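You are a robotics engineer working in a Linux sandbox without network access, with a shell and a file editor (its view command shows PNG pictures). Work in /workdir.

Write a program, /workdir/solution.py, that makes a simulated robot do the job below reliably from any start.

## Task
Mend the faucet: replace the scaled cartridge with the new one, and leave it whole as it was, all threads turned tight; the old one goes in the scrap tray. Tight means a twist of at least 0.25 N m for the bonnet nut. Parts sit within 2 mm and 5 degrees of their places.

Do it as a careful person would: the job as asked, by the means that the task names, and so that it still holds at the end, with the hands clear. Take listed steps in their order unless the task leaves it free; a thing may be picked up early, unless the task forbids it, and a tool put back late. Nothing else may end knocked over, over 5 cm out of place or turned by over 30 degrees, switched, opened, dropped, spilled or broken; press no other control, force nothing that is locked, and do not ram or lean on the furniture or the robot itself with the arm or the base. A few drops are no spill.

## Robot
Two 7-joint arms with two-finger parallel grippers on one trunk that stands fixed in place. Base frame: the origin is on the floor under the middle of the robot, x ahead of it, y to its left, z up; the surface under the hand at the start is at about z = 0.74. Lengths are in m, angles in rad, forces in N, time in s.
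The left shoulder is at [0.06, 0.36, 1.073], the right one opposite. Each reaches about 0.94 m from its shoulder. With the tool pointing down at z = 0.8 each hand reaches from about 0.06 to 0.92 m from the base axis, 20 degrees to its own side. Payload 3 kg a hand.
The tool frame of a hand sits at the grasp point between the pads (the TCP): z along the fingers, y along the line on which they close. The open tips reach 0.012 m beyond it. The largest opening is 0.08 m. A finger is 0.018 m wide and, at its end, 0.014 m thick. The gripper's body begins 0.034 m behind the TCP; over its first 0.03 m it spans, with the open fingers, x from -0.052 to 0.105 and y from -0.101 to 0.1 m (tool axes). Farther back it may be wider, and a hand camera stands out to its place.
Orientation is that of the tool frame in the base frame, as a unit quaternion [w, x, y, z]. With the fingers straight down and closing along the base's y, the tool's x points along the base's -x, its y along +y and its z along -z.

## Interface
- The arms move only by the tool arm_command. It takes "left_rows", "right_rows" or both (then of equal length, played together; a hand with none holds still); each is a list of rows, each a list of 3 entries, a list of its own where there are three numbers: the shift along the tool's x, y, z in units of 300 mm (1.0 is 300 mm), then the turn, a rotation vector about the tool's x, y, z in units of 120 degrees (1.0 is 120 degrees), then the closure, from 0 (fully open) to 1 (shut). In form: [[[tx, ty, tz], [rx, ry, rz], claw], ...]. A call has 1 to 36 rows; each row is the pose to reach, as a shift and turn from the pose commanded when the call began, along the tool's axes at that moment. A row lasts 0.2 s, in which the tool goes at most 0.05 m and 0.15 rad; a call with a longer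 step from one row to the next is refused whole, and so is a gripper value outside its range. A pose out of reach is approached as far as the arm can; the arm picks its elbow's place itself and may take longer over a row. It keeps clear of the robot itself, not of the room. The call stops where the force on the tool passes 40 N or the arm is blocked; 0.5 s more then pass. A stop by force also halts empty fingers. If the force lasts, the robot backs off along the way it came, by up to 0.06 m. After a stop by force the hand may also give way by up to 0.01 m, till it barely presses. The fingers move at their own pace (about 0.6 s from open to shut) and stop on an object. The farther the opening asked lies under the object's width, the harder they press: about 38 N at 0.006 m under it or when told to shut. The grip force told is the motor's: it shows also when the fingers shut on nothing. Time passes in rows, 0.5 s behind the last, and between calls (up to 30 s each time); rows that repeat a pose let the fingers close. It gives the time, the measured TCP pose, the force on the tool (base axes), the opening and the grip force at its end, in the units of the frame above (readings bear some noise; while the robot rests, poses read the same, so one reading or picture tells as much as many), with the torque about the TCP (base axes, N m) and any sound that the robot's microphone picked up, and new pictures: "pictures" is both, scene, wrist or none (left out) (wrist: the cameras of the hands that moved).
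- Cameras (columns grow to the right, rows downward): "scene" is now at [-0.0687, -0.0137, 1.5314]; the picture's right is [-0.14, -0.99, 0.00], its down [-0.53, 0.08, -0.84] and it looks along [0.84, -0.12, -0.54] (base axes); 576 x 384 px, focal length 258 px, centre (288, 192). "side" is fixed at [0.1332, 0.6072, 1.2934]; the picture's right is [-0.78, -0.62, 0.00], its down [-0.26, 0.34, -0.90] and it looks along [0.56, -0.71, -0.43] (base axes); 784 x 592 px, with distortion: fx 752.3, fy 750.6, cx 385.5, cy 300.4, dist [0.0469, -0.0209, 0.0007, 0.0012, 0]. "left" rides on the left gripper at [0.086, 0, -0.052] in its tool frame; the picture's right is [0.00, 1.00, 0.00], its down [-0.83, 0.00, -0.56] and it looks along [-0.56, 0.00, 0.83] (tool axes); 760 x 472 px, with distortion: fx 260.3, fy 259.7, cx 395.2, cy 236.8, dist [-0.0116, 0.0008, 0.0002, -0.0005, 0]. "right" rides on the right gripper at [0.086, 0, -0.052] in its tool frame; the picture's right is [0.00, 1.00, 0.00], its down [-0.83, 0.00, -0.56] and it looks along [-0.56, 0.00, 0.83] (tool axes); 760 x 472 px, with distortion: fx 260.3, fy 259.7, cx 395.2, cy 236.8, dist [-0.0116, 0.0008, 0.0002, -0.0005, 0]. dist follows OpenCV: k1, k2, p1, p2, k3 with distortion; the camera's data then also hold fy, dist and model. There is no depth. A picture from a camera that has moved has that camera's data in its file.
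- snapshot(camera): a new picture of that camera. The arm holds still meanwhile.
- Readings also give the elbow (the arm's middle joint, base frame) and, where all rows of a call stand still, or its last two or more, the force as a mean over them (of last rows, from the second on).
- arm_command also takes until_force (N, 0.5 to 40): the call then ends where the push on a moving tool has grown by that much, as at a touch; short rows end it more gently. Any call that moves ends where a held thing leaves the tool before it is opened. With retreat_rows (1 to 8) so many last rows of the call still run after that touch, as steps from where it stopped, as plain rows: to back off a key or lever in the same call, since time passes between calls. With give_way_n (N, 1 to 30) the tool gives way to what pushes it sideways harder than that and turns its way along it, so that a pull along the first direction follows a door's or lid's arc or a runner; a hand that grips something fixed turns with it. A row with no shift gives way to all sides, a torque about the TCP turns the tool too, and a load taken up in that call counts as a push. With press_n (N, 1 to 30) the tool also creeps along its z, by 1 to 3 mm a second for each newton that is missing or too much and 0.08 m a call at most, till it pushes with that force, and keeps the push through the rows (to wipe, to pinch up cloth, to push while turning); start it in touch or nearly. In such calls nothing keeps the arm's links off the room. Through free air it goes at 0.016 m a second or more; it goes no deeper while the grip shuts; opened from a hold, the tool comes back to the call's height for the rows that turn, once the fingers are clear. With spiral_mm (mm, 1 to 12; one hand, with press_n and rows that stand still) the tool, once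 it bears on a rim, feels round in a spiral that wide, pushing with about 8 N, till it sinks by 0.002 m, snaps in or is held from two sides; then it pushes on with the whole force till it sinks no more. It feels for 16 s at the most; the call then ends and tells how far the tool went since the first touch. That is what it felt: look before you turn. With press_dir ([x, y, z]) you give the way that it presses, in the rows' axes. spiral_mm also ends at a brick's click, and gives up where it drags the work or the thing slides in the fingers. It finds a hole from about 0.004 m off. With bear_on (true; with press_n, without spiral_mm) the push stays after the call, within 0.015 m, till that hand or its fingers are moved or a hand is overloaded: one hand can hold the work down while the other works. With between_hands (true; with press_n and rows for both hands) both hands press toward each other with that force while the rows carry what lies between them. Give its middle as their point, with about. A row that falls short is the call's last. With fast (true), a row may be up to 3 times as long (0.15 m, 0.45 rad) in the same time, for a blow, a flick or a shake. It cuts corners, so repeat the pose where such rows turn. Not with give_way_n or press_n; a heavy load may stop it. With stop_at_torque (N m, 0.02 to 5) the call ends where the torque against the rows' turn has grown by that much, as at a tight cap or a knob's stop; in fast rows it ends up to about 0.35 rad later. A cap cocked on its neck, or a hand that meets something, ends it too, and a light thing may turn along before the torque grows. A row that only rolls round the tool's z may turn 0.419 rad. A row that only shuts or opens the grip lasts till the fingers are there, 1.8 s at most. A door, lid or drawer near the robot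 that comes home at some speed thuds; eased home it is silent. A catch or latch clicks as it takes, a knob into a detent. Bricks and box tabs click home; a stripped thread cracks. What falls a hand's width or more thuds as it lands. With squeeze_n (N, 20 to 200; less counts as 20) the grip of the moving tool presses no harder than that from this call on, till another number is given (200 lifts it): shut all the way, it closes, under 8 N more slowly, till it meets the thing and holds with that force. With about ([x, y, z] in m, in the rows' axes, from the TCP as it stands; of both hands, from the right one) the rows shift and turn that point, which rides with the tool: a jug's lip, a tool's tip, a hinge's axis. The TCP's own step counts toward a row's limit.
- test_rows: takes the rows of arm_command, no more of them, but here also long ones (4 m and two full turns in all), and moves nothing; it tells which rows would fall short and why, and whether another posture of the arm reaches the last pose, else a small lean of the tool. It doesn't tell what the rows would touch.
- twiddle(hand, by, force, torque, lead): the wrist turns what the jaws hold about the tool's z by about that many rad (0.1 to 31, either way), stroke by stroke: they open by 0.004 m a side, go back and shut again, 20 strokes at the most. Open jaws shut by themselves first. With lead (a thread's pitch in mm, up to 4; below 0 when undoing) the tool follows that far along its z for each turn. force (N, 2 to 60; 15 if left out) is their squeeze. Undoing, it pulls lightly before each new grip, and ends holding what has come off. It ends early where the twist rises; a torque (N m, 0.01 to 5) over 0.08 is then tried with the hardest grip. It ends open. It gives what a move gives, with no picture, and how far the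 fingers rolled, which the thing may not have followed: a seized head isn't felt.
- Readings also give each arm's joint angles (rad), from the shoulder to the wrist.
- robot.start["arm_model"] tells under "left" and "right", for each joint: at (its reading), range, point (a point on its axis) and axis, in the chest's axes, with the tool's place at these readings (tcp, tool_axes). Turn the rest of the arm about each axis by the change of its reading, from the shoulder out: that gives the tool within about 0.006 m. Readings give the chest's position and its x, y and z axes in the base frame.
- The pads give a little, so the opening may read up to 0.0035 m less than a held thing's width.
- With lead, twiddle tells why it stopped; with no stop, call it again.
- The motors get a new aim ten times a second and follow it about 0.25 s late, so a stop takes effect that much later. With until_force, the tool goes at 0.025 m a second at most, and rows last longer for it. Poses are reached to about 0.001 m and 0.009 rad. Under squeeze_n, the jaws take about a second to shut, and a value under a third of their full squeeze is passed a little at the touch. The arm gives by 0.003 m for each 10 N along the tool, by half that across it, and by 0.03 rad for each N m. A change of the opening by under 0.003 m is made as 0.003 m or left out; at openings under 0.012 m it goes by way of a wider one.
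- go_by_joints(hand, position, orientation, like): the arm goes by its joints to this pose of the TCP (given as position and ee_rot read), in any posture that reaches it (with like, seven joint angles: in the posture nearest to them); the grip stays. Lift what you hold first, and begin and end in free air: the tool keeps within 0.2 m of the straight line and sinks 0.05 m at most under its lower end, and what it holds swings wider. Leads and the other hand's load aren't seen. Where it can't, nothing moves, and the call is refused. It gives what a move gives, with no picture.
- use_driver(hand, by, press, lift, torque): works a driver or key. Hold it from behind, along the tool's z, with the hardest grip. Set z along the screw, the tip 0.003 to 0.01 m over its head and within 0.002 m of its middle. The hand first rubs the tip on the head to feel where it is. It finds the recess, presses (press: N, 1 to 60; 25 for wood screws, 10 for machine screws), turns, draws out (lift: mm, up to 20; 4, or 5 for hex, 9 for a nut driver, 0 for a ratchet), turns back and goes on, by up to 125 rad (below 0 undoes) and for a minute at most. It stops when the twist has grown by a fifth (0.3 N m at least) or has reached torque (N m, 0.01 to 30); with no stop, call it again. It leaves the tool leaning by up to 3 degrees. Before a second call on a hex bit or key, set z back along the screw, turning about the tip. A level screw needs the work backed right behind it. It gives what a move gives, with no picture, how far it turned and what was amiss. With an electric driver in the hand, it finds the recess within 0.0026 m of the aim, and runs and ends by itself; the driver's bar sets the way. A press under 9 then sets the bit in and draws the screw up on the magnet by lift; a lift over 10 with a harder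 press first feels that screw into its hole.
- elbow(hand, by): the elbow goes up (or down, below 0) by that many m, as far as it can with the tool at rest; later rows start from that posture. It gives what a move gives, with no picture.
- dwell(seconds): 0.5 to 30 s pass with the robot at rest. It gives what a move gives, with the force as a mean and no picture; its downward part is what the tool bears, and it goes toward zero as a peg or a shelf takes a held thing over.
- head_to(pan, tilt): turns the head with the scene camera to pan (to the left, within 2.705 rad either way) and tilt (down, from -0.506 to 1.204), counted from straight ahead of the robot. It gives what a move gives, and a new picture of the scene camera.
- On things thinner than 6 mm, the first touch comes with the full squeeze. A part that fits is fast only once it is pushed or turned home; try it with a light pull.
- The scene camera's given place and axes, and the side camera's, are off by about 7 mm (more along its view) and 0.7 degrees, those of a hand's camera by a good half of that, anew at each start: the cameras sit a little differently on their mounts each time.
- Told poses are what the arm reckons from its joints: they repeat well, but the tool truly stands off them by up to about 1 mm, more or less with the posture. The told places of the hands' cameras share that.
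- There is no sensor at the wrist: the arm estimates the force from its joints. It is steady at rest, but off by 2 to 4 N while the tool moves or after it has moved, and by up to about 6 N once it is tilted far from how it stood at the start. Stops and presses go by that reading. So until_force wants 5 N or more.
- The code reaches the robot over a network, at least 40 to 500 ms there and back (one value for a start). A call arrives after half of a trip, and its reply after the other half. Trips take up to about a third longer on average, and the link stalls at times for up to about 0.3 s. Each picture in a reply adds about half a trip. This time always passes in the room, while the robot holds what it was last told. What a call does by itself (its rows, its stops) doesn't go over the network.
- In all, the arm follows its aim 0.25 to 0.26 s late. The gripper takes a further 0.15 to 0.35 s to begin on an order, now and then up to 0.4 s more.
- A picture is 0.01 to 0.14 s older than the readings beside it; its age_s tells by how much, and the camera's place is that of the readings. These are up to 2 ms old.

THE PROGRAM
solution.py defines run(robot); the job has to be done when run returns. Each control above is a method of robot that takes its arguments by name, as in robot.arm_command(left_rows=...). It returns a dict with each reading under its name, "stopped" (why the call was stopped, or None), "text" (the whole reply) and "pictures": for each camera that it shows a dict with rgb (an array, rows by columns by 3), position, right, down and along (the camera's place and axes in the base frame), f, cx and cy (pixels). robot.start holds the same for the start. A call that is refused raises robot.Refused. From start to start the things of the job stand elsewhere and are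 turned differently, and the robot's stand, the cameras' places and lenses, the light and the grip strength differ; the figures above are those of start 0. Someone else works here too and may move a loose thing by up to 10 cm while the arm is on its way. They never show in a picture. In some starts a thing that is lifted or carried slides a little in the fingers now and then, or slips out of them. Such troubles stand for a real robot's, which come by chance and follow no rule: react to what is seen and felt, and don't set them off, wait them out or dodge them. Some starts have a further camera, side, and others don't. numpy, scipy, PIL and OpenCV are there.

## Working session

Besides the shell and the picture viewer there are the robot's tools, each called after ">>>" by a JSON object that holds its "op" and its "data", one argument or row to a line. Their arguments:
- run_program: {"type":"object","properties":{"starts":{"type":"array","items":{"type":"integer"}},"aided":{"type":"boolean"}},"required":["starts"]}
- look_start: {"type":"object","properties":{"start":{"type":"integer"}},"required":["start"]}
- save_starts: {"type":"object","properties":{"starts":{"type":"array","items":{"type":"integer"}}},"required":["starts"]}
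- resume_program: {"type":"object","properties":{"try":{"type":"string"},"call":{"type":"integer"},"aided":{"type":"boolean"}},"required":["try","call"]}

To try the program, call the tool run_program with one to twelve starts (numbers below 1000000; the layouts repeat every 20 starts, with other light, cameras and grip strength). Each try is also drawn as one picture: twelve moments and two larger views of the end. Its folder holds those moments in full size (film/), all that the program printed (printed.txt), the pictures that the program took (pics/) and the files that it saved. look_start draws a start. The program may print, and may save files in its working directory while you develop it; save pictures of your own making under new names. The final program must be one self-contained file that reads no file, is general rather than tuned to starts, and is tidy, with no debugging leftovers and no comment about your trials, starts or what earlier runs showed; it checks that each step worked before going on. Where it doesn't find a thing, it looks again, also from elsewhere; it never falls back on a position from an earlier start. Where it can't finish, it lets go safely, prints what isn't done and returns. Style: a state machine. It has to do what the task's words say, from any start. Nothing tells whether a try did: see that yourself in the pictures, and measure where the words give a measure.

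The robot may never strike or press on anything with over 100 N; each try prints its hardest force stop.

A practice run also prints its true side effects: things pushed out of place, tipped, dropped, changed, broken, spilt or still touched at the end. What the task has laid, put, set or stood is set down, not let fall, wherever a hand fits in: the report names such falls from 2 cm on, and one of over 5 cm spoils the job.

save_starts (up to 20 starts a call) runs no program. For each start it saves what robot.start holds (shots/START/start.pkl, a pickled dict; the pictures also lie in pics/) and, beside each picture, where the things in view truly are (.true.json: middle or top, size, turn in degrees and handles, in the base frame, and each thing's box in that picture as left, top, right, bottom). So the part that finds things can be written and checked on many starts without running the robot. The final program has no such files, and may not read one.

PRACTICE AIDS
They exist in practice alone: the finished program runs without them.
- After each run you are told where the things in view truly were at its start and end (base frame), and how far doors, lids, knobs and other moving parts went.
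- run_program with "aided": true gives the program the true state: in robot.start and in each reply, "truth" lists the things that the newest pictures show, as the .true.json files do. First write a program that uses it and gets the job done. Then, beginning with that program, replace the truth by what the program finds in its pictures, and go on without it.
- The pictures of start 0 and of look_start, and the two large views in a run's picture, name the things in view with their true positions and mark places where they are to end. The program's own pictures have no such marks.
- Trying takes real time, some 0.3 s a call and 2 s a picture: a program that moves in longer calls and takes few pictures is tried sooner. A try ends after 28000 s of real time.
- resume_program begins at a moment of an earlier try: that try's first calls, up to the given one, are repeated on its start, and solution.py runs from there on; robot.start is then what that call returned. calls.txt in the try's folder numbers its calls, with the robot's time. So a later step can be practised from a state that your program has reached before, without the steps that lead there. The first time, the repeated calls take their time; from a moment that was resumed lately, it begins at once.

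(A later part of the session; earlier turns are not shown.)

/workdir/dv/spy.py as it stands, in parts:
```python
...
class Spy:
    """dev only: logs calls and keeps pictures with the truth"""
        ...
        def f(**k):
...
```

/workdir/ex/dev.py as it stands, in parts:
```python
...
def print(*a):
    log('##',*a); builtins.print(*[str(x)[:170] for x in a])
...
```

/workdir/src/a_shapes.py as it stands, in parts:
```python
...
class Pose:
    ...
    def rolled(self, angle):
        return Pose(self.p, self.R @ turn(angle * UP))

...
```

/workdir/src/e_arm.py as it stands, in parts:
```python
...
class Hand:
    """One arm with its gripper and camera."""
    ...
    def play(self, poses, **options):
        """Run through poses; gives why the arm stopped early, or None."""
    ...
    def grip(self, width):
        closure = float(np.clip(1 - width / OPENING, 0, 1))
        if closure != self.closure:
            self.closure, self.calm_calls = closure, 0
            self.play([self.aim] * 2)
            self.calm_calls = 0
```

```bash
cd /workdir && grep -n "== SEAT_NEW" -A105 runs/023_start4/log.txt | sed -e "s/'press_dir': \[[^]]*\]//" | cut -c1-210 | tail -68; grep -n "== SCREW_NUT" -A120 runs/023_start4/log.txt | sed -e "s/'press_dir': \[[^]]*\]//" | grep -E "torque|gap|##|refine" | cut -c1-230 | tail -42
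```

```text
260-  plan right new cartridge ('[521.6 -160.9 798.9] yaw -61 tilt 0', np.float64(0.033)) 0.0s
261-   c195 t358 r n2  p[0.5226, -0.1601, 0.8497] j7 1.138 w 0.0336 F[0.1, 0.2, -0.2] Tz 0.13  
262-   c196 t360 r n4 {'until_force': 12} p[0.5215, -0.1605, 0.8337] j7 1.166 w 0.0336 F[-0.6, 0.7, 1.2] Tz 0.23  
263-   c197 t362 r n7 {'until_force': 12} p[0.5216, -0.1611, 0.7988] j7 1.094 w 0.0336 F[-0.2, -1.1, 1.4] Tz 0.03  
264-   c198 pic 46 right 
265-  refine new cartridge r 0.72 [521.6 -160.8 739.7] yaw -61 tilt 0 ERR [-0.7 -1.9 -0.3] yaw -1.0 tilt 0.0 true 0
266-   c199 t364 r n1 {'until_force': 12} p[0.5218, -0.1609, 0.8002] j7 1.096 w 0.0336 F[-0.3, -1.4, 0.9] Tz -0.05  
267-   c200 t365 r n2  p[0.5217, -0.1609, 0.8002] j7 1.096 w 0.0084 F[-0.4, -1.5, 0.9] Tz -0.04  
268-   c201 t367 r n6 {'until_force': 12} p[0.5213, -0.1608, 0.8251] j7 1.147 w 0.0084 F[-1.2, -0.5, -1.1] Tz -0.18  
269-   c202 pic 47 right 
270-  held new cartridge m 0.80 [0.2 0.0 60.3] lean 0.0 shift [0.2 0.0 -0.2] rot 0 ERR [-0.4 -0.7 -0.2] yaw -0.6 tilt 0.2 true 0
271-   c203 t369 r n3  p[0.5221, -0.1609, 0.9] j7 1.316 w 0.0084 F[-0.1, 0.3, -1.0] Tz -0.08  
272-   c204 t373 r n15  p[0.6175, -0.087, 0.9118] j7 -0.529 w 0.0084 F[-2.1, -0.3, 0.0] Tz 0.11  
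273-   c205 t377 r n15  p[0.7136, -0.014, 0.9243] j7 -2.271 w 0.0084 F[-1.1, -1.3, -1.3] Tz 0.05  
274-   c206 t378 r n3  p[0.7328, 0.0011, 0.927] j7 -2.62 w 0.0084 F[-1.6, -1.0, -1.3] Tz 0.04  
275-   c207 pic 48 right 
276-  held new cartridge m 0.79 [0.3 0.0 60.2] lean 0.2 shift [0.0 0.0 -0.1] rot 0 ERR [-1.6 -0.7 -0.5] yaw -0.3 tilt 0.3 true 0
277-  faucet True m 0.72 [731.0 0.9 738.4] yaw 90 tilt 0 ERR [-1.0 0.4 -1.6] yaw -0.3 tilt 0.0 true 0
278-   c208 t380 r n1  p[0.73, 0.0009, 0.9181] j7 -2.609 w 0.0084 F[0.3, -0.2, -0.2] Tz 0.04  
279-   c209 t382 r n3 {'until_force': 6} p[0.7305, 0.0009, 0.9125] j7 -2.609 w 0.0084 F[-0.9, -0.2, 0.2] Tz 0.03  
280-   c210 pic 49 right 
281-  held new cartridge m 0.78 [0.5 -0.0 60.2] lean -0.1 shift [0.2 -0.0 0.0] rot 0 ERR [-1.4 -1.0 -1.1] yaw -0.2 tilt 0.4 true 0
282-  faucet True m 0.73 [730.6 0.5 738.3] yaw 89 tilt 0 ERR [-1.4 0.0 -1.7] yaw -0.5 tilt 0.0 true 0
283-  gap 28.6
284-   c211 t384 r n1  p[0.7305, 0.001, 0.9101] j7 -2.609 w 0.0084 F[-0.7, -0.2, 0.4] Tz 0.04  
285-   c212 t387 r n14 {'until_force': 6} p[0.7309, 0.0004, 0.8846] j7 -2.608 w 0.0084 F[0.0, -0.9, 1.1] Tz -0.1  stopped in row 13 (right hand): the force on the tool changed by as much as was asked; the comma
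286-   c213 pic 50 right 
287-  held new cartridge m 0.60 [1.7 0.0 59.9] lean -1.3 shift [1.2 0.0 -0.3] rot 90 ERR [0.2 -0.5 -0.6] yaw 89.8 tilt 1.4 true 0
288-  faucet True m 0.73 [730.6 0.4 738.3] yaw 89 tilt 0 ERR [-1.4 -0.1 -1.7] yaw -0.6 tilt 0.0 true 0
289-  gap 1.1
290-   c214 t389 r n2  p[0.7309, 0.0004, 0.8846] j7 -2.608 w 0.0322 F[-0.3, -0.9, 0.7] Tz -0.1  
291-   c215 t391 r n4  p[0.7305, -0.0001, 0.9349] j7 -2.608 w 0.0322 F[-1.0, 0.8, -2.0] Tz -0.05  
292-   c216 t393 r n2  p[0.7301, 0.0005, 0.9343] j7 -2.608 w 0.0796 F[-1.1, 0.7, -1.8] Tz -0.04  
293-   c217 pic 51 right 
294-  faucet True m 0.73 [731.0 0.8 738.3] yaw 90 tilt 0 ERR [-1.0 0.3 -1.7] yaw -0.5 tilt 0.0 true 0
295-  refine new cartridge r 0.69 [730.1 0.7 823.6] yaw -90 tilt 0 ERR [-1.2 -0.3 -1.4] yaw 90.4 tilt 0.0 true 0
296-== SCREW_NUT t 392.7
297-  plan right bonnet nut ('[541.4 100.5 763.5] yaw 57 tilt 0', np.float64(0.072)) 0.0s
298-   c218 t398 r n15  p[0.5644, 0.0895, 0.8859] j7 -0.593 w 0.0796 F[-0.3, -1.8, -0.2] Tz 0.14  
299-   c219 t399 r n2  p[0.541, 0.1003, 0.8781] j7 -0.325 w 0.0796 F[0.1, -1.0, -0.3] Tz 0.13  
300-   c220 t402 r n13 {'until_force': 12} p[0.5411, 0.1011, 0.8136] j7 -0.351 w 0.0796 F[0.0, 0.5, 1.5] Tz 0.09  
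301-   c221 pic 52 right 
302-  refine bonnet nut r 0.82 [541.7 100.7 738.8] yaw -169 tilt 0 ERR [-0.3 -1.3 -1.2] yaw -67.5 tilt 0.0 true 0
303-  plan right bonnet nut ('[541.7 100.7 763.3] yaw 56 tilt 0', np.float64(0.072)) 0.0s
304-   c222 t404 r n2  p[0.5411, 0.101, 0.8139] j7 -0.351 w 0.0716 F[0.0, 0.5, 1.5] Tz 0.1  
305-   c223 t406 r n4 {'until_force': 12} p[0.5411, 0.1002, 0.7981] j7 -0.347 w 0.0716 F[0.0, 0.3, 1.3] Tz 0.24  
306-   c224 t408 r n7 {'until_force': 12} p[0.5418, 0.1008, 0.7634] j7 -0.358 w 0.0716 F[1.2, -0.9, 0.0] Tz -0.01  
307-   c225 pic 53 right 
308-  refine bonnet nut r 0.50 [541.5 100.5 739.4] yaw -169 tilt 0 ERR [-0.5 -1.5 -0.6] yaw -67.6 tilt 0.0 true 0
309-   c226 t410 r n1 {'until_force': 12} p[0.5418, 0.1008, 0.7637] j7 -0.358 w 0.0716 F[1.2, -1.0, -0.1] Tz 0.03  
310-   c227 t412 r n2  p[0.5418, 0.1008, 0.7636] j7 -0.358 w 0.0478 F[1.0, -0.9, -0.1] Tz 0.01  
311-   c228 t414 r n6 {'until_force': 12} p[0.5419, 0.1005, 0.7889] j7 -0.351 w 0.0478 F[0.5, 0.1, -2.3] Tz -0.12  
312-   c229 pic 54 right 
313-  held bonnet nut m 0.83 [0.0 0.0 24.1] lean -0.7 shift [-0.4 0.0 -0.1] rot 1 ERR [-0.5 -1.2 -0.5] yaw -67.3 tilt 0.6 true 0
314-   c230 t416 r n4  p[0.5414, 0.1004, 0.8982] j7 -0.33 w 0.0478 F[-0.6, 0.3, -1.5] Tz 0.1  
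315-   c231 t418 r n7  p[0.7303, 0.002, 0.9328] j7 -0.129 w 0.0478 F[-1.2, 0.4, -1.3] Tz 0.0  
316-   c232 pic 55 right 
317-  held bonnet nut m 0.79 [0.0 0.0 24.2] lean -0.7 shift [-0.0 0.0 0.1] rot 1 ERR [-0.5 -0.9 0.2] yaw -66.8 tilt 0.2 true 1
318-  faucet True m 0.71 [731.8 -0.2 738.8] yaw 90 tilt 0 ERR [-0.2 -0.7 -1.2] yaw -0.2 tilt 0.0 true 0
319-   c233 t420 r n1  p[0.7325, -0.0001, 0.9255] j7 -0.134 w 0.0478 F[-0.6, -0.1, -0.2] Tz 0.05  
320-   c234 t425 r n19 {'until_force': 6} p[0.7314, 0.0006, 0.8782] j7 -0.145 w 0.0478 F[-1.4, 0.1, 0.1] Tz 0.0  
321-   c235 pic 56 right 
322-  held bonnet nut m 0.77 [0.0 0.0 24.2] lean -0.7 shift [0.0 0.0 -0.0] rot 1 ERR [-0.7 -0.2 -0.9] yaw -65.7 tilt 0.3 true 1
323-  faucet True m 0.70 [731.9 0.6 738.5] yaw 90 tilt 0 ERR [-0.1 0.1 -1.5] yaw -0.0 tilt 0.0 true 0
324-  gap 19.6
325-   c236 t427 r n1  p[0.7313, 0.0004, 0.8762] j7 -0.145 w 0.0478 F[-1.4, 0.4, 0.2] Tz 0.14  
326-   c237 t429 r n11 {'until_force': 6} p[0.7317, 0.0001, 0.8657] j7 -0.147 w 0.0478 F[-1.0, -0.1, 0.9] Tz -0.06  stopped in row 6 (right hand): the force on the tool changed by as much as was asked; the comm
327-   c238 pic 57 right 
302-  refine bonnet nut r 0.82 [541.7 100.7 738.8] yaw -169 tilt 0 ERR [-0.3 -1.3 -1.2] yaw -67.5 tilt 0.0 true 0
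308-  refine bonnet nut r 0.50 [541.5 100.5 739.4] yaw -169 tilt 0 ERR [-0.5 -1.5 -0.6] yaw -67.6 tilt 0.0 true 0
324-  gap 19.6
330-  gap 6.1
336-  refine bonnet nut r 0.74 [730.8 0.2 840.6] yaw 165 tilt 0 ERR [-1.2 -0.8 -1.4] yaw -65.6 tilt 0.0 true 0
339-   c246 t443 r n11 {'press_n': 4, 'stop_at_torque': 0.4} p[0.7314, 0.0011, 0.864] j7 -1.703 w 0.0472 F[2.7, 1.4, 3.4] Tz 0.09  
340-   c247 t446 r n11 {'press_n': 4, 'stop_at_torque': 0.4} p[0.7326, 0.0009, 0.864] j7 -0.237 w 0.0472 F[4.5, 3.3, 4.0] Tz 0.12  
341-   c248 t449 r n11 {'press_n': 4, 'stop_at_torque': 0.4} p[0.7326, -0.0005, 0.864] j7 1.234 w 0.0472 F[0.8, -1.0, 6.0] Tz 0.14  
348-  refine bonnet nut r 0.72 [730.8 0.3 839.4] yaw 165 tilt 0 ERR [-1.2 -0.7 -1.6] yaw -155.6 tilt 0.0 true 0
351-   c257 t464 r n11 {'press_n': 4, 'stop_at_torque': 0.4} p[0.7313, 0.0011, 0.8635] j7 -1.67 w 0.047 F[-1.4, 1.4, 4.7] Tz -0.01  
352-   c258 t468 r n11 {'press_n': 4, 'stop_at_torque': 0.4} p[0.7324, 0.0009, 0.8633] j7 -0.204 w 0.047 F[5.6, 1.7, 2.9] Tz 0.1  
353-   c259 t471 r n11 {'press_n': 4, 'stop_at_torque': 0.4} p[0.7325, -0.0005, 0.8628] j7 1.264 w 0.0472 F[2.0, -0.8, 3.5] Tz -0.05  
360-  refine bonnet nut r 0.73 [730.7 0.4 838.2] yaw 165 tilt 0 ERR [-1.3 -0.6 -1.8] yaw 113.3 tilt 0.0 true 0
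363-   c268 t486 r n11 {'press_n': 4, 'stop_at_torque': 0.4} p[0.7314, 0.0009, 0.8625] j7 -1.644 w 0.047 F[1.7, -0.1, 2.8] Tz 0.17  
364-   c269 t488 r n11 {'press_n': 4, 'stop_at_torque': 0.4} p[0.7324, 0.0006, 0.8621] j7 -0.176 w 0.0472 F[3.2, 0.5, 2.7] Tz 0.21  
365-   c270 t491 r n11 {'press_n': 4, 'stop_at_torque': 0.4} p[0.7324, -0.0004, 0.8618] j7 1.279 w 0.0472 F[1.3, -1.0, 5.4] Tz -0.01  
372-  refine bonnet nut r 0.73 [730.5 0.2 837.2] yaw 165 tilt 0 ERR [-1.5 -0.8 -1.8] yaw 22.2 tilt 0.0 true 0
375-   c279 t506 r n11 {'press_n': 4, 'stop_at_torque': 0.4} p[0.7311, 0.0009, 0.8616] j7 -1.6 w 0.0472 F[-0.8, -0.8, 3.3] Tz 0.1  
376-   c280 t509 r n11 {'press_n': 4, 'stop_at_torque': 0.4} p[0.7324, 0.0007, 0.8615] j7 -0.147 w 0.0472 F[3.4, 1.0, 1.7] Tz 0.02  
377-   c281 t512 r n11 {'press_n': 4, 'stop_at_torque': 0.4} p[0.7323, -0.0003, 0.8611] j7 1.321 w 0.0472 F[5.4, -1.4, 3.4] Tz -0.02  
384-  refine bonnet nut r 0.74 [730.7 0.3 836.2] yaw 165 tilt 0 ERR [-1.3 -0.7 -0.8] yaw -67.8 tilt 0.0 true 0
387-   c290 t527 r n11 {'press_n': 4, 'stop_at_torque': 0.4} p[0.7313, 0.0012, 0.8598] j7 -1.595 w 0.0472 F[4.9, 2.2, 0.7] Tz 0.12  
388-   c291 t530 r n11 {'press_n': 4, 'stop_at_torque': 0.4} p[0.7324, 0.0009, 0.8596] j7 -0.14 w 0.0472 F[7.1, 0.8, 2.0] Tz 0.1  
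389-   c292 t533 r n11 {'press_n': 4, 'stop_at_torque': 0.4} p[0.7324, -0.0005, 0.8593] j7 1.318 w 0.0472 F[7.9, -0.2, 1.7] Tz 0.11  
396-  refine bonnet nut r 0.76 [731.0 0.3 835.0] yaw 165 tilt 0 ERR [-1.0 -0.7 -1.0] yaw -157.9 tilt 0.0 true 0
399-   c301 t548 r n11 {'press_n': 4, 'stop_at_torque': 0.4} p[0.7314, 0.0011, 0.8592] j7 -1.585 w 0.0472 F[-2.7, -0.2, 6.2] Tz 0.05  
400-   c302 t550 r n11 {'press_n': 4, 'stop_at_torque': 0.4} p[0.7316, 0.001, 0.8595] j7 -1.412 w 0.047 F[-2.9, -0.5, 5.0] Tz -0.3  stopped in row 3 (right hand): the torque grew by the amount asked; the commanded pose is now the 
405-  refine bonnet nut r 0.83 [730.9 0.3 834.8] yaw 165 tilt 0 ERR [-1.1 -0.7 -1.2] yaw -55.9 tilt 0.0 true 0
408-   c309 t558 r n11 {'press_n': 4, 'stop_at_torque': 0.4} p[0.7316, -0.0001, 0.8595] j7 -1.154 w 0.0484 F[-1.5, 0.2, 0.2] Tz -0.25  stopped in row 2 (right hand): the torque grew by the amount asked; the commanded pose is now t
414-  refine bonnet nut r 0.86 [730.9 0.5 834.6] yaw 165 tilt 0 ERR [-1.1 -0.5 -1.4] yaw -56.8 tilt 0.0 true 0
```

```bash
cd /workdir && cat build.sh rep.py && cat > ex/t1.py <<'EOF'
def run(robot):
    spy=Spy(robot); h=Hand(spy,'right'); h.closure=1.0
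    def tell(tag):
        spy.snapshot(camera='right'); t=spy.now.get('bonnet nut'); f=spy.now.get('old faucet')
        L=spy.last
        builtins.print(tag,'j7',L['right_joint angles'][6],'Tz',L['right_wrist_torque'][2],'grip',L['right_finger_force'],'nut',t and t['yaw'],t and t['centre'][2],'fau',f and f['yaw'])
    tell('start'); builtins.print(spy.now.get('bonnet nut'))
    for i in range(8):
        h.play([h.aim.rolled(0.06)]*3); tell(f'+{i}')
    h.grip(0.066); tell('open')
    h.grip(0); tell('shut')
    for i in range(2):
        h.play([h.aim.rolled(0.1),h.aim.rolled(0.2),h.aim.rolled(0.3),h.aim.rolled(0.3),h.aim.rolled(0.3)]); tell(f'+{i}')
    h.grip(0.066); tell('open')
EOF
./build.sh ex/t1.py; for s in 0 4 18; do grep -n "torque grew" runs/023_start$s/log.txt | cut -c1-150; done
```

```text
#!/bin/bash
# build.sh            -> final program ; build.sh ex/X.py [nojob] -> dev build with spy
cd /workdir
if [ -z "$1" ]; then cat src/*.py > solution.py; else cat src/*.py dv/spy.py "$1" > solution.py; fi
python3 -m py_compile solution.py && wc -l solution.py
def rep(f,*pairs):
    p='/workdir/'+(f if '/' in f else 'src/'+f); s=open(p).read()
    for a,b in zip(pairs[::2],pairs[1::2]):
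        assert s.count(a)==1,(f,s.count(a),a[:80])
        s=s.replace(a,b)
    open(p,'w').write(s)
def between(f,a,b,new):
    p='/workdir/src/'+f; s=open(p).read(); i=s.index(a); j=s.index(b,i+1) if b else len(s)
    open(p,'w').write(s[:i]+new+s[j:])
1625 solution.py
370:   c276 t440 r n11 {'press_n': 4, 'stop_at_torque': 0.4} p[0.6316, -0.0995, 0.8601] j7 -1.183 w 0.047 F[-3.3, -0.6, -0.4] Tz -0.33  stopped in row
378:   c283 t447 r n11 {'press_n': 4, 'stop_at_torque': 0.4} p[0.6318, -0.1005, 0.8605] j7 -1.014 w 0.0485 F[-0.6, -0.5, -1.8] Tz -0.08  stopped in ro
400:   c302 t550 r n11 {'press_n': 4, 'stop_at_torque': 0.4} p[0.7316, 0.001, 0.8595] j7 -1.412 w 0.047 F[-2.9, -0.5, 5.0] Tz -0.3  stopped in row 3 (
408:   c309 t558 r n11 {'press_n': 4, 'stop_at_torque': 0.4} p[0.7316, -0.0001, 0.8595] j7 -1.154 w 0.0484 F[-1.5, 0.2, 0.2] Tz -0.25  stopped in row 
599:   c440 t741 r n11 {'press_n': 4, 'stop_at_torque': 0.4} p[0.6822, -0.1018, 0.859] j7 -1.066 w 0.0471 F[0.6, -0.3, 2.0] Tz -0.35  stopped in row 4
607:   c447 t750 r n11 {'press_n': 4, 'stop_at_torque': 0.4} p[0.6824, -0.1016, 0.8604] j7 -1.025 w 0.0476 F[2.3, -2.8, 0.2] Tz -0.85  stopped in row 
```

>>> {"op": "resume_program", "data": {
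  "try": "023_start4",
  "call": 302,
  "aided": true
}}

```text
start 4: the program ran to its end; ended at 576 s after 27 calls; force stops 0; side effects: none; picture: runs/024_start4/film.png
truly, at the start (base frame, m): new cartridge middle [0.882, -0.181, 0.785], turned -16.0 degrees; trim dome middle [0.732, 0.001, 0.852], turned -90.0 degrees; faucet handle middle [0.732, 0.027, 0.891], turned -90.0 degrees; scrap tray top [0.804, 0.313, 0.744], turned -84.0 degrees
truly, at the end (base frame, m): new cartridge middle [0.73, 0.001, 0.858], turned -90.0 degrees; bonnet nut middle [0.732, 0.001, 0.849], turned -145.0 degrees; trim dome middle [0.482, -0.037, 0.759], turned -90.0 degrees; faucet handle middle [0.603, 0.011, 0.756], turned -150.0 degrees; scaled cartridge middle [0.805, 0.314, 0.777], turned -90.0 degrees; scrap tray top [0.804, 0.313, 0.744], turned -84.0 degrees; old faucet middle [0.732, 0.05, 0.797], turned -90.0 degrees; faucet parts board middle [0.745, -0.228, 0.746], turned -98.0 degrees; scrap tray middle [0.804, 0.313, 0.755], turned -84.0 degrees; faucet leaflet middle [1.023, -0.216, 0.873], turned -88.0 degrees
start j7 -1.412 Tz -0.3 grip 40.7 nut -139.0 0.849 fau -90.0
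{'name': 'bonnet nut', 'centre': [0.732, 0.001, 0.849], 'size': [0.049, 0.049, 0.027], 'yaw': -139.0, 'tilt': 0, 'foot_top_z': [0.836, 0.863]}
+0 j7 -1.389 Tz 0.34 grip 40.7 nut -140.0 0.849 fau -90.0
+1 j7 -1.339 Tz 0.68 grip 41.2 nut -142.0 0.849 fau -90.0
+2 j7 -1.285 Tz 0.71 grip 41.3 nut -144.0 0.849 fau -90.0
+3 j7 -1.222 Tz 0.94 grip 40.6 nut -144.0 0.849 fau -90.0
+4 j7 -1.164 Tz 0.58 grip 41.1 nut -145.0 0.849 fau -90.0
+5 j7 -1.107 Tz 0.41 grip 41.1 nut -145.0 0.849 fau -90.0
+6 j7 -1.044 Tz 0.42 grip 41.2 nut -145.0 0.849 fau -90.0
+7 j7 -0.984 Tz 0.16 grip 41.2 nut -145.0 0.849 fau -90.0
open j7 -0.981 Tz 0.1 grip 0.0 nut -145.0 0.849 fau -90.0
shut j7 -0.977 Tz 0.17 grip 40.5 nut -145.0 0.849 fau -90.0
+0 j7 -0.721 Tz 0.61 grip 39.4 nut -145.0 0.849 fau -90.0
+1 j7 -0.419 Tz 0.19 grip 39.0 nut -145.0 0.849 fau -90.0
open j7 -0.421 Tz 0.05 grip 0.0 nut -145.0 0.849 fau -90.0
```

```bash
cd /workdir && grep -n "== SEAT_NEW" -A14 runs/023_start3/log.txt | cut -c1-230 | head -30; grep -E "survey|examine|FIND" runs/023_start3/log.txt | cut -c1-230 | head; echo; awk '/== SEAT_NEW/{f=1} /== SCREW_NUT/{f=0} f' runs/023_start18/log.txt | grep -vE "^   c[0-9]+ (t|pic)" | cut -c1-220
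```

```text
267:== SEAT_NEW t 311.2
268-  plan right new cartridge None 0.0s
269-  plan right new cartridge None 0.0s
270-  plan left new cartridge None 0.0s
271-  plan right new cartridge None 0.0s
272-  plan left new cartridge None 0.0s
273-## Trying to put the new cartridge in: there is no way to take the new cartridge
274-== RECOVER t 311.2
275:== SEAT_NEW t 311.2
276-  plan right new cartridge None 0.0s
277-  plan right new cartridge None 0.0s
278-  plan left new cartridge None 0.0s
279-  plan right new cartridge None 0.0s
280-  plan left new cartridge None 0.0s
281-## Trying to put the new cartridge in: there is no way to take the new cartridge
282-== RECOVER t 311.2
283:== SEAT_NEW t 311.2
284-  plan right new cartridge None 0.0s
285-  plan right new cartridge None 0.0s
286-  plan left new cartridge None 0.0s
287-  plan right new cartridge None 0.0s
288-  plan left new cartridge None 0.0s
289-## Trying to put the new cartridge in: there is no way to take the new cartridge
290-== RECOVER t 311.2
291:== SEAT_NEW t 311.2
292-  plan right new cartridge None 0.0s
293-  plan right new cartridge None 0.0s
294-  plan left new cartridge None 0.0s
295-  plan right new cartridge None 0.0s
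296-  plan left new cartridge None 0.0s
  FIND faucet True [630.7 -47.8 738.6] yaw 91 tilt 0 ERR [-1.3 1.7 -1.4] yaw 0.6 tilt 0.0 true 0 3.8s
  survey tray [673.7 290.0 738.6] yaw 103 tilt 0 board [662.6 -304.0 738.5] yaw 100 tilt 0 leaflet [828.0 -249.8 738.6] yaw 0 tilt 0
  survey tray [673.4 289.7 738.6] yaw 104 tilt 0 board [662.3 -304.0 738.5] yaw 100 tilt 0 leaflet [827.5 -249.8 738.6] yaw 0 tilt 0
  examine new cartridge False None 2.0s
  survey tray [678.9 288.5 738.6] yaw 104 tilt 0 board [662.4 -306.3 738.6] yaw 100 tilt 0 leaflet [829.0 -256.2 738.6] yaw 0 tilt 0
  survey tray [673.4 292.2 738.6] yaw 104 tilt 0 board [661.0 -303.8 738.6] yaw 100 tilt 0 leaflet [825.5 -232.9 738.6] yaw 0 tilt 0
  examine new cartridge False None 2.0s
  survey tray [675.4 288.3 738.6] yaw 104 tilt 0 board [662.6 -306.2 738.7] yaw 100 tilt 0 leaflet [826.9 -249.9 738.6] yaw 0 tilt 0
  examine new cartridge True [721.6 -157.1 758.3] yaw -64 tilt 92 2.1s
  survey tray [679.2 288.7 738.9] yaw 104 tilt 0 board [662.4 -305.7 738.9] yaw 100 tilt 0 leaflet [827.6 -255.6 738.9] yaw 0 tilt 0

== SEAT_NEW t 311.5
  plan right new cartridge None 0.0s
  plan right new cartridge None 0.0s
  plan left new cartridge None 0.0s
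  plan right new cartridge ('[849.1 -385.9 768.5] yaw 14 tilt 26', np.float64(0.059)) 0.0s
  refine new cartridge r 0.74 [825.5 -391.8 754.9] yaw 90 tilt 67 ERR mid [0.5 -0.4 -0.4] tilt 67 true 66
  plan right new cartridge ('[849.6 -385.7 768.2] yaw 14 tilt 26', np.float64(0.059)) 0.0s
  refine new cartridge r 0.81 [825.6 -391.6 754.8] yaw 89 tilt 66 ERR mid [0.5 -0.3 -0.2] tilt 66 true 66
  held new cartridge m 0.85 [27.8 0.0 1.9] lean -91.9 shift [-0.7 0.0 0.5] rot 1 ERR mid [0.4 0.1 0.7] tilt 66 true 65
  held new cartridge m 0.86 [27.8 0.0 1.9] lean -91.8 shift [0.0 0.0 -0.0] rot 0 ERR mid [0.4 0.6 0.4] tilt 90 true 90
  held new cartridge m 0.85 [27.8 0.0 1.9] lean -91.9 shift [-0.0 0.0 -0.0] rot 0 ERR mid [1.0 0.9 0.0] tilt 90 true 90
  refine new cartridge r 0.80 [542.5 66.5 756.6] yaw 120 tilt 91 ERR mid [0.7 0.6 -0.9] tilt 91 true 90
  plan right new cartridge None 0.1s
  plan right new cartridge None 0.1s
  plan left new cartridge None 0.1s
  plan right new cartridge ('[566.0 79.9 757.7] yaw 30 tilt 0', np.float64(0.059)) 0.0s
  refine new cartridge r 0.80 [542.4 66.4 756.7] yaw 120 tilt 91 ERR mid [0.6 0.5 -0.8] tilt 91 true 90
  plan right new cartridge ('[565.8 79.8 757.7] yaw 30 tilt 0', np.float64(0.059)) 0.0s
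  refine new cartridge r 0.78 [542.3 66.7 756.8] yaw -61 tilt 91 ERR mid [0.6 0.8 -0.5] tilt 91 true 90
  held new cartridge m 0.86 [26.3 0.0 2.0] lean -90.3 shift [0.1 0.0 0.2] rot 0 ERR mid [0.9 0.6 -0.3] tilt 90 true 90
  held new cartridge m 0.82 [26.3 -0.0 3.2] lean -90.3 shift [0.1 -0.0 1.2] rot 0 ERR mid [0.8 0.2 0.4] tilt 90 true 89
  held new cartridge m 0.81 [26.3 -0.0 3.1] lean -90.5 shift [0.0 0.0 -0.1] rot 0 ERR mid [1.1 0.2 0.0] tilt 90 true 90
  refine new cartridge r 0.82 [399.7 -248.7 756.3] yaw -90 tilt 91 ERR mid [1.2 0.3 -1.2] tilt 91 true 90
  plan right new cartridge None 0.1s
  NOT REACHED [426.7 -248.7 760.7] yaw 180 tilt 34
  NOT REACHED [426.7 -248.7 760.7] yaw 180 tilt 34
  plan right new cartridge None 0.1s
  plan left new cartridge None 0.1s
  plan right new cartridge ('[426.7 -248.7 757.7] yaw -0 tilt 0', np.float64(0.059)) 0.0s
  refine new cartridge r 0.81 [399.7 -248.6 756.3] yaw -90 tilt 91 ERR mid [1.2 0.3 -1.2] tilt 91 true 90
  plan right new cartridge ('[426.7 -248.7 757.7] yaw -0 tilt 0', np.float64(0.059)) 0.0s
  refine new cartridge r 0.81 [399.8 -248.7 756.2] yaw -90 tilt 91 ERR mid [1.3 0.3 -1.2] tilt 91 true 90
  held new cartridge m 0.81 [27.3 0.0 1.8] lean -90.4 shift [0.3 0.0 -0.1] rot 90 ERR mid [1.3 -0.5 -1.0] tilt 91 true 90
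  held new cartridge m 0.82 [24.4 0.0 3.6] lean -90.1 shift [-2.9 0.0 1.8] rot 0 ERR mid [1.2 -0.2 -0.7] tilt 90 true 89
  held new cartridge m 0.79 [24.3 0.0 3.6] lean -90.2 shift [-0.1 0.0 -0.0] rot 0 ERR mid [1.4 0.1 -0.9] tilt 90 true 89
  refine new cartridge r 0.80 [547.9 56.5 756.5] yaw -61 tilt 91 ERR mid [0.1 0.7 -1.0] tilt 91 true 90
  plan right new cartridge None 0.1s
  plan right new cartridge None 0.1s
  plan left new cartridge None 0.1s
  plan right new cartridge ('[571.3 69.9 757.7] yaw 30 tilt 0', np.float64(0.059)) 0.0s
  refine new cartridge r 0.82 [547.9 56.5 756.4] yaw -61 tilt 91 ERR mid [0.1 0.7 -1.2] tilt 91 true 90
  plan right new cartridge ('[571.3 70.0 757.7] yaw 30 tilt 0', np.float64(0.059)) 0.0s
  refine new cartridge r 0.81 [548.0 56.5 756.6] yaw -61 tilt 91 ERR mid [0.1 0.7 -0.7] tilt 91 true 90
  held new cartridge m 0.85 [26.2 0.0 1.8] lean -90.3 shift [-0.5 0.0 0.0] rot 0 ERR mid [0.5 0.6 -0.0] tilt 90 true 90
  held new cartridge m 0.85 [26.2 0.0 1.8] lean -90.3 shift [0.0 0.0 -0.0] rot 0 ERR mid [1.3 0.4 -0.1] tilt 90 true 90
  held new cartridge m 0.83 [26.5 0.0 -0.3] lean -90.8 shift [0.3 0.0 -2.0] rot 0 ERR mid [0.9 0.1 0.4] tilt 90 true 90
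  refine new cartridge r 0.82 [399.4 -246.6 756.7] yaw -90 tilt 91 ERR mid [0.9 1.3 -0.8] tilt 91 true 90
## Trying to put the new cartridge in: there is no way to take the new cartridge
== RECOVER t 450.8
== SEAT_NEW t 450.8
  plan right new cartridge None 0.1s
  NOT REACHED [426.4 -246.7 760.7] yaw 180 tilt 34
  NOT REACHED [426.4 -246.7 760.7] yaw 180 tilt 34
  plan right new cartridge None 0.1s
  plan left new cartridge None 0.1s
  plan right new cartridge ('[426.4 -246.7 757.7] yaw -0 tilt 0', np.float64(0.059)) 0.0s
  refine new cartridge r 0.80 [399.4 -246.6 756.8] yaw -90 tilt 91 ERR mid [0.8 1.2 -0.8] tilt 91 true 90
  plan right new cartridge ('[426.4 -246.7 757.7] yaw -0 tilt 0', np.float64(0.059)) 0.0s
  refine new cartridge r 0.81 [399.4 -246.6 756.9] yaw -90 tilt 91 ERR mid [0.9 1.3 -0.5] tilt 91 true 90
  held new cartridge m 0.82 [27.3 0.0 1.8] lean -90.4 shift [-0.0 0.0 0.3] rot 90 ERR mid [1.2 -0.7 -1.0] tilt 90 true 90
  held new cartridge m 0.83 [27.3 0.0 1.8] lean -90.3 shift [-0.0 0.0 0.0] rot 0 ERR mid [1.0 -0.5 -0.7] tilt 90 true 89
  held new cartridge m 0.81 [27.3 0.0 1.7] lean -90.5 shift [0.0 0.0 -0.1] rot 0 ERR mid [1.0 -0.3 -0.8] tilt 90 true 90
  refine new cartridge r 0.83 [549.4 55.2 756.3] yaw 120 tilt 91 ERR mid [0.7 0.2 -1.3] tilt 91 true 90
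  plan right new cartridge None 0.1s
  plan right new cartridge None 0.1s
  plan left new cartridge None 0.1s
  plan right new cartridge ('[572.9 68.5 757.7] yaw 30 tilt 0', np.float64(0.059)) 0.0s
  refine new cartridge r 0.80 [549.3 55.2 756.7] yaw 120 tilt 91 ERR mid [0.5 0.3 -0.9] tilt 91 true 90
  plan right new cartridge ('[572.7 68.6 757.7] yaw 30 tilt 0', np.float64(0.059)) 0.0s
  refine new cartridge r 0.82 [549.4 55.4 756.6] yaw 120 tilt 91 ERR mid [0.6 0.4 -0.7] tilt 91 true 90
  held new cartridge m 0.85 [26.2 0.0 1.3] lean -90.6 shift [-0.3 0.0 0.2] rot 0 ERR mid [1.1 0.8 -0.2] tilt 90 true 90
  held new cartridge m 0.84 [26.2 0.0 1.3] lean -90.5 shift [-0.0 0.0 0.0] rot 0 ERR mid [1.2 1.0 -0.3] tilt 90 true 90
  held new cartridge m 0.85 [26.3 0.0 1.2] lean -90.8 shift [0.1 0.0 -0.1] rot 0 ERR mid [1.2 0.9 0.6] tilt 90 true 90
  refine new cartridge r 0.82 [400.4 -260.1 756.7] yaw 91 tilt 91 ERR mid [0.9 0.8 0.1] tilt 91 true 90
  plan right new cartridge None 0.1s
  plan right new cartridge ('[427.4 -260.2 760.7] yaw 180 tilt 34', np.float64(0.059)) 0.1s
  refine new cartridge r 0.76 [398.6 -260.9 756.1] yaw -90 tilt 90 ERR mid [-0.9 -0.1 0.2] tilt 90 true 90
  plan right new cartridge ('[425.6 -261.1 760.7] yaw 180 tilt 34', np.float64(0.059)) 0.1s
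  refine new cartridge r 0.69 [399.3 -260.9 756.3] yaw -90 tilt 90 ERR mid [-0.2 -0.2 0.5] tilt 90 true 90
  held new cartridge m 0.71 [-20.9 0.0 18.9] lean 55.7 shift [-0.6 0.0 -0.1] rot 0 ERR mid [-0.3 -0.8 0.2] tilt 90 true 90
  held new cartridge m 0.72 [-20.8 0.0 18.8] lean 55.8 shift [0.1 0.0 -0.1] rot 0 ERR [0.5 -1.0 -0.7] yaw -0.4 tilt 0.1 true 0
  held new cartridge m 0.72 [-20.7 0.0 18.7] lean 55.8 shift [0.1 0.0 -0.1] rot 0 ERR [0.1 -1.4 -0.5] yaw -0.5 tilt 0.1 true 0
  refine new cartridge r 0.74 [571.7 79.7 739.2] yaw -104 tilt 0 ERR [0.3 -1.5 -0.8] yaw 0.2 tilt 0.0 true 0
  plan right new cartridge ('[571.7 79.7 800.4] yaw 166 tilt 9', np.float64(0.033)) 0.0s
  refine new cartridge r 0.77 [571.2 80.7 739.2] yaw -106 tilt 0 ERR [-0.1 -0.6 -0.8] yaw -1.8 tilt 0.0 true 0
  plan right new cartridge ('[571.2 80.7 800.4] yaw 164 tilt 9', np.float64(0.033)) 0.0s
  refine new cartridge r 0.70 [571.0 80.4 739.3] yaw -106 tilt 0 ERR [-0.3 -0.9 -0.7] yaw -1.7 tilt 0.0 true 0
  held new cartridge m 0.74 [-7.4 0.0 61.4] lean 8.1 shift [1.0 0.0 -0.2] rot 1 ERR [-0.4 -1.6 -0.7] yaw -1.0 tilt 0.6 true 1
  held new cartridge m 0.71 [-7.5 0.0 61.2] lean 8.3 shift [-0.1 0.0 -0.2] rot 0 ERR [-0.3 -0.8 -0.0] yaw -0.4 tilt 0.3 true 0
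  faucet True m 0.70 [681.7 -100.2 738.9] yaw 90 tilt 0 ERR [-0.3 -0.7 -1.1] yaw 0.4 tilt 0.0 true 0
  held new cartridge m 0.69 [-7.2 0.0 60.8] lean 8.3 shift [0.3 0.0 -0.4] rot 0 ERR [-0.5 -0.6 0.4] yaw -0.3 tilt 0.3 true 0
  faucet True m 0.69 [682.0 -100.0 738.8] yaw 90 tilt 0 ERR [-0.0 -0.5 -1.2] yaw 0.0 tilt 0.0 true 0
  gap 29.6
  held new cartridge m 0.51 [-5.4 -0.0 61.1] lean 6.0 shift [1.8 -0.0 0.3] rot 2 ERR [-0.4 -2.7 0.0] yaw -0.8 tilt 2.5 true 0
  faucet True m 0.72 [681.6 -100.1 738.9] yaw 90 tilt 0 ERR [-0.4 -0.6 -1.1] yaw -0.0 tilt 0.0 true 0
  gap 1.1
  faucet True m 0.75 [682.1 -100.1 738.7] yaw 90 tilt 0 ERR [0.1 -0.6 -1.3] yaw 0.0 tilt 0.0 true 0
  refine new cartridge r 0.63 [682.2 -99.7 823.9] yaw 179 tilt 0 ERR [-0.1 -0.7 -1.1] yaw -2.2 tilt 0.0 true 0
```

```bash
cd /workdir && cat src/a_shapes.py src/b_models.py
```

```text
"""Mend the faucet: strip it, swap the cartridge and build it up again.

Each hand's camera is first calibrated on its own fingertips.  Every thing is then found by
fitting the outline of a small solid model to the pictures: on the table, on the faucet and in
the fingers.  A state machine works through the job and checks each step.
"""
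import contextlib
import copy
import enum
import functools
import itertools
import math

import cv2
import numpy as np
from scipy.spatial.transform import Rotation

MM = 0.001
X, Y, UP = np.eye(3)


# ---------------------------------------------------------------------------------------------
# Poses and solids
# ---------------------------------------------------------------------------------------------

def turn(vector):
    """Rotation matrix of a rotation vector."""
    return Rotation.from_rotvec(vector).as_matrix()


def turn_vector(matrix):
    return Rotation.from_matrix(matrix).as_rotvec()


def wrap(angle, period=2 * math.pi):
    return (angle + period / 2) % period - period / 2


def unit(vectors):
    return vectors / (np.linalg.norm(vectors, axis=-1, keepdims=True) + 1e-12)


def heading(angle):
    return np.array([math.cos(angle), math.sin(angle), 0.0])


def bearing(vector):
    return math.atan2(vector[1], vector[0])


def round_about(count):
    return np.arange(count) * 2 * math.pi / count


class Pose:
    """A rigid frame: position p and axes R."""

    def __init__(self, p=(0, 0, 0), R=None):
        self.p = np.array(p, float)
        self.R = np.eye(3) if R is None else np.array(R, float)

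    def __matmul__(self, other):
        return Pose(self.p + self.R @ other.p, self.R @ other.R)

    def inverse(self):
        return Pose(-self.p @ self.R, self.R.T)

    def to_world(self, points):
        return points @ self.R.T + self.p

    def to_local(self, points):
        return (points - self.p) @ self.R

    def shifted(self, shift):
        return Pose(self.p + shift, self.R)

    def turned(self, vector, about=None):
        about = self.p if about is None else about
        return Pose(about + turn(vector) @ (self.p - about), turn(vector) @ self.R)

    def raised(self, height):
        return self.shifted(height * UP)

    def rolled(self, angle):
        return Pose(self.p, self.R @ turn(angle * UP))

    def is_near(self, other, distance, angle):
        return np.linalg.norm(self.p - other.p) < distance and np.linalg.norm(turn_vector(self.R.T @ other.R)) < angle

    @property
    def yaw(self):
        return bearing(self.R[:, 0])

    @property
    def tilt(self):
        return math.acos(np.clip(self.R[2, 2], -1, 1))


def upright(p, yaw=0.0):
    return Pose(p, turn(yaw * UP))


def mean_pose(poses):
    axes = Rotation.from_matrix([pose.R for pose in poses]).mean().as_matrix()
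    return Pose(np.mean([pose.p for pose in poses], axis=0), axes)


def hand_pose(p, yaw=0.0, pitch=0.0):
    """Fingers down.  At yaw 0 the camera is on the robot's side; pitch tips the fingers away from it."""
    return Pose(p, turn(yaw * UP) @ turn(-pitch * Y) @ np.diag([-1.0, 1.0, -1.0]))


def hand_yaw(pose):
    return bearing(np.cross(pose.R[:, 1], UP))


def hand_tilt(pose):
    return math.pi - pose.tilt


def crossing(points, eye, low, high):
    """Between which shares of its way each line from a point to the eye runs within a box."""
    way = eye - points + 1e-12
    a, b = (low - points) / way, (high - points) / way
    return np.maximum(np.minimum(a, b).max(1), 0), np.minimum(np.maximum(a, b).min(1), 1)


class Lathe:
    """A solid of revolution about z.  The profile and the visible rings are (radius, z) in mm."""

    def __init__(self, profile, rings=(), colour=None):
        self.r, self.z = np.array(profile, float).T * MM
        self.rings = np.array(rings, float).reshape(-1, 2) * MM
        self.colour = colour
        rows = []
        for i in range(len(self.r) - 1):
            dr, dz = self.r[i + 1] - self.r[i], self.z[i + 1] - self.z[i]
            length = math.hypot(dr, dz)
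            for s in np.linspace(0, 1, 2 + int(length / (2 * MM))):
                rows.append((self.r[i] + s * dr, self.z[i] + s * dz, dz / length, -dr / length))
        r, z, nr, nz = np.array(rows).T[:, :, None]
        angle = np.linspace(0, 2 * math.pi, 49)
        self.grid = np.stack(np.broadcast_arrays(r * np.cos(angle), r * np.sin(angle), z), -1)
        self.normal = np.stack(np.broadcast_arrays(nr * np.cos(angle), nr * np.sin(angle), nz), -1)

    def holds(self, points, margin=0.0):
        z = points[..., 2]
        radius = np.hypot(points[..., 0], points[..., 1])
        nearest = np.clip(self.z[self.r.argmax()], z - margin, z + margin) if margin > 0 else z
        return ((z > self.z[0] - margin) & (z < self.z[-1] + margin)
                & (radius < np.interp(nearest, self.z, self.r) + margin))

    def hides(self, points, eye):
        corner = self.r.max() * (X + Y)
        enter, leave = crossing(points, eye, self.z[0] * UP - corner, self.z[-1] * UP + corner)
        shares = enter[:, None] + (leave - enter)[:, None] * np.linspace(0.03, 0.97, 14)
        rays = points[:, None] + shares[..., None] * (eye - points)[:, None]
        return (leave > enter) & self.holds(rays, -0.2 * MM).any(1)

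    def skin(self):
        cap = [self.grid[end, :-1:4] * [share, share, 1] for end in (0, -1) for share in (0.6, 0.8)]
        return np.vstack([self.grid[::2, :-1:3].reshape(-1, 3), *cap])

    def edges(self, eye):
        """Points and tangents of the outline seen from eye, and of the rings."""
        facing = ((eye - self.grid) * self.normal).sum(-1)
        points, tangents = [], []
        for angle_step in (0, 1):
            a = np.s_[:, :-1] if angle_step else np.s_[:-1]
            b = np.s_[:, 1:] if angle_step else np.s_[1:]
            flips = facing[a] * facing[b] < 0
            share = (facing[a][flips] / (facing[a][flips] - facing[b][flips]))[:, None]
            point = self.grid[a][flips] * (1 - share) + self.grid[b][flips] * share
            normal = self.normal[a][flips] * (1 - share) + self.normal[b][flips] * share
            points.append(point)
            tangents.append(np.cross(normal, eye - point))
        for r, z in self.rings:
            angle = np.linspace(0, 2 * math.pi, max(20, int(r / (0.35 * MM))), endpoint=False)
            points.append(np.c_[r * np.cos(angle), r * np.sin(angle), 0 * angle + z])
            tangents.append(np.c_[-np.sin(angle), np.cos(angle), 0 * angle])
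        return np.vstack(points), unit(np.vstack(tangents))


class Box:
    """A box between two corners (mm), turned about its middle by a rotation vector."""

    def __init__(self, low, high, lean=(0, 0, 0), colour=None, step=2.5):
        low, high = np.array(low) * MM, np.array(high) * MM
        self.pose, self.half = Pose((low + high) / 2, turn(lean)), (high - low) / 2
        self.colour, self.step = colour, step * MM
        points, tangents = [], []
        for axis in range(3):
            count = max(1, round(2 * self.half[axis] / self.step))
            along = np.outer(np.linspace(-1, 1, 2 * count + 1)[1::2], np.eye(3)[axis])
            for a in (-1, 1):
                for b in (-1, 1):
                    points.append((along + np.roll([0, a, b], axis)) * self.half)
                    tangents.append(np.tile(self.pose.R[:, axis], (count, 1)))
        self.points, self.tangents = self.pose.to_world(np.vstack(points)), np.vstack(tangents)

    def holds(self, points, margin=0.0):
        return (np.abs(self.pose.to_local(points)) < self.half + margin).all(-1)

    def hides(self, points, eye):
        half = self.half - 0.2 * MM
        enter, leave = crossing(self.pose.to_local(points), self.pose.to_local(eye), -half, half)
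        return leave > enter

    def skin(self):
        ticks = [np.linspace(-1, 1, 2 + int(h / self.step)) for h in self.half]
        grid = np.stack(np.meshgrid(*ticks), -1).reshape(-1, 3)
        return self.pose.to_world(grid[np.abs(grid).max(1) == 1] * self.half)

    def edges(self, eye):
        return self.points, self.tangents


class Wire:
    """Straight lines that show in a picture, given by their ends (mm)."""
    colour = None

    def __init__(self, lines):
        ends = np.array(lines, float) * MM
        shares = np.linspace(0.1, 0.9, 9)[:, None, None]
        self.points = (ends[:, 0] * (1 - shares) + ends[:, 1] * shares).reshape(-1, 3)
        self.tangents = np.tile(unit(ends[:, 1] - ends[:, 0]), (9, 1))

    def holds(self, points, margin=0.0):
        return np.zeros(len(points), bool)

    def hides(self, points, eye):
        return np.zeros(len(points), bool)

    def skin(self):
        return self.points

    def edges(self, eye):
        return self.points, self.tangents


class Placed:
    """A solid set at a pose within its model."""

    def __init__(self, solid, pose):
        self.solid, self.pose, self.colour = solid, pose, solid.colour

    def holds(self, points, margin=0.0):
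        return self.solid.holds(self.pose.to_local(points), margin)

    def hides(self, points, eye):
        return self.solid.hides(self.pose.to_local(points), self.pose.to_local(eye))

    def skin(self):
        return self.pose.to_world(self.solid.skin())

    def edges(self, eye):
        points, tangents = self.solid.edges(self.pose.to_local(eye))
        return self.pose.to_world(points), tangents @ self.pose.R.T


class Model:
    """A rigid thing made of solids."""

    def __init__(self, *solids):
        self.solids = solids
        self.skins = [s.skin() for s in solids]
        self.skin = np.vstack(self.skins)
        self.low, self.high = self.skin.min(0) - MM, self.skin.max(0) + MM
        self.middle = UP * (self.low + self.high) / 2

    def plus(self, other, pose):
        return Model(*self.solids, *[Placed(s, pose) for s in other.solids])

    def holds(self, points, margin=0.0):
        near = ((points > self.low - margin) & (points < self.high + margin)).all(-1)
        if near.any():
            some = points[near]
            near[near] = np.any([s.holds(some, margin) for s in self.solids], axis=0)
        return near

    def hides(self, points, eye):
        """Which of the points (model frame) the model covers when seen from eye."""
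        enter, leave = crossing(points, eye, self.low, self.high)
        hidden = leave > enter
        if hidden.any():
            some = points[hidden]
            hidden[hidden] = np.any([s.hides(some, eye) for s in self.solids], axis=0)
        return hidden

    def outline(self, eye):
        """Evenly spread visible edge points and their tangents, in the model frame."""
        points, tangents = map(np.vstack, zip(*[s.edges(eye) for s in self.solids]))
        cells = np.c_[np.round(points / (1.8 * MM)), np.abs(tangents[:, 2]) > 0.7]
        keep = np.unique(cells @ [1, 1e3, 1e6, 1e9], return_index=True)[1]
        keep = keep[~self.hides(points[keep], eye)]
        return points[keep], tangents[keep]


def rod(start, end, radius):
    """A round bar between two points (mm)."""
    start, way = np.array(start, float), np.subtract(end, start)
    length = np.linalg.norm(way)
    axes = turn(unit(np.cross(UP, way)) * math.acos(way[2] / length))
    return Placed(Lathe([(radius, 0), (radius, length)]), Pose(start * MM, axes))


def cartridge(body, trim):
    return Model(Lathe([(17.5, 0), (17.5, 34)], [(17.5, 0), (17.5, 34)], body),
                 Lathe([(12.7, 34), (12.7, 46.3)], [(12.7, 34), (12.7, 46.3)], trim),
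                 Box((-4.5, -4.5, 46.3), (4.5, 4.5, 65), colour=trim),
                 Box((16, -4.3, 10.8), (20.6, 4.3, 32.2), colour=trim))


# Each model stands on its origin; its x points along the lever, the spout or the rib.
HANDLE = Model(Lathe([(21, 0), (21, 19.9), (19.9, 21.4), (13.3, 25.4), (6, 26.2)], [(21, 0), (6, 26.2)], "chrome"),
               Box((15, -7, 18.7), (72, 7, 25.6), lean=(0, -0.205, 0), colour="chrome"))
DOME = Model(Lathe([(27.7, 0), (27.5, 28.2), (26.1, 34.1), (20.7, 38.5), (13.6, 39.4)],
                   [(27.7, 0), (13.6, 39.4)], "chrome"))
NUT = Model(Lathe([(24.4, 0), (24.2, 26.4)], [(21.3, 0), (24.4, 0), (24.2, 26.4), (13.1, 26.4)], "brass"))
NEW = cartridge("blue", "white")
OLD = cartridge("brown", "brown")
BODY = Model(Box((-84.5, -59.3, 0), (84.5, 59.3, 21.5), step=6),
             Lathe([(32.6, 21.5), (32.6, 28), (27.3, 30.6), (27.3, 92)], [(32.6, 21.5), (27.3, 30.6), (27.3, 92)]),
             Lathe([(21.3, 92), (21.3, 107.2)], [(21.3, 92), (21.3, 107.2), (18.5, 107.2)], "brass"),
             rod((25, 0, 49.6), (72, 0, 58), 10.7), rod((72, 0, 58), (136, 0, 101), 10.7))
SPOUT_END = Model(Box((125, -12, 70), (186, 12, 115), step=6))
BOARD = Model(Box((-105, -130, 0), (105, 130, 12), step=8))
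TRAY = Model(Box((-60, -80, 0), (60, 80, 4), step=8),
             *[Box((x - 2, -80, 0), (x + 2, 80, 30), step=8) for x in (-58, 58)],
             *[Box((-60, y - 2, 0), (60, y + 2, 30), step=8) for y in (-78, 78)])
LEAFLET = Model(Placed(Box((0, -210, 0), (40, 210, 282), step=12), Pose(R=turn(0.35 * Y))))


@functools.lru_cache(maxsize=None)
def gripper(width_mm):
    """The fingers and the hand's body in the tool frame."""
    fingers = []
    for side in (-1, 1):
        for x, near, far, top, bottom in ((9, 0, 14, -5, 12), (10, 8, 25, -16, -5), (11, 14, 36, -34, -16)):
            low, high = sorted(side * (width_mm / 2 + y) for y in (near, far))
            fingers.append(Box((-x, low, top), (x, high, bottom), step=3))
    return Model(*fingers, Box((-32, -101, -100), (32, 101, -34), step=6),
                 Box((-52, -60, -230), (52, 60, -44), step=8))


CAMERA_BODY = Model(Box((50, -22, -110), (105, 22, -56), step=6))

# The edges of the open fingertips as the hand's own camera sees them, in the tool frame.
FINGERTIPS = Model(Wire([[np.multiply(end, (1, side, 1)) for end in line] for side in (-1, 1) for line in (
    ((-8.5, 48.55, -4.6), (9.95, 48.55, -4.6)), ((9.95, 48.55, -4.6), (9.95, 48.7, 9.4)),
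    ((9.95, 53.95, -4.6), (9.95, 53.95, 9.4)), ((9.95, 41.5, 9.4), (9.95, 53.95, 9.4)),
    ((-8.5, 41.5, -4.6), (-8.5, 48.55, -4.6)))]))
```

>>> {"op": "look_start", "data": {
  "start": 3
}}

```text
t: 0.0
left_position: [0.568, 0.2269, 1.1067]
left_ee_rot: [0.0, 0.0, 1.0, 0.0]
left_wrist_force: [0.1, 0.0, 0.0]
left_wrist_torque: [0.0, 0.01, 0.0]
left_width: 0.0801
left_finger_force: 0.1
left_joint angles: [0.164, -0.093, 0.091, 2.084, 0.009, 1.15, 0.25]
left_elbow: [0.1109, 0.344, 1.3951]
right_position: [0.4945, -0.1932, 1.131]
right_ee_rot: [0.001, 0.0, 1.0, 0.0]
right_wrist_force: [0.0, 0.0, 0.1]
right_wrist_torque: [-0.02, -0.01, 0.0]
right_width: 0.0801
right_finger_force: 0.0
right_joint angles: [0.175, -0.293, 0.176, 2.229, 0.052, 1.203, 0.323]
right_elbow: [0.0441, -0.3481, 1.3989]
chest position: [0.0, 0.0, 1.0732]
chest axes: [[1.0, 0.0, 0.0], [0.0, 1.0, 0.0], [0.0, 0.0, 1.0]]
head pan, tilt: [0.007, 0.794]
pictures: runs/025_start3/pics/000_scene.png, runs/025_start3/pics/000_right.png, runs/025_start3/pics/000_left.png, runs/025_start3/pics/000_side.png
```

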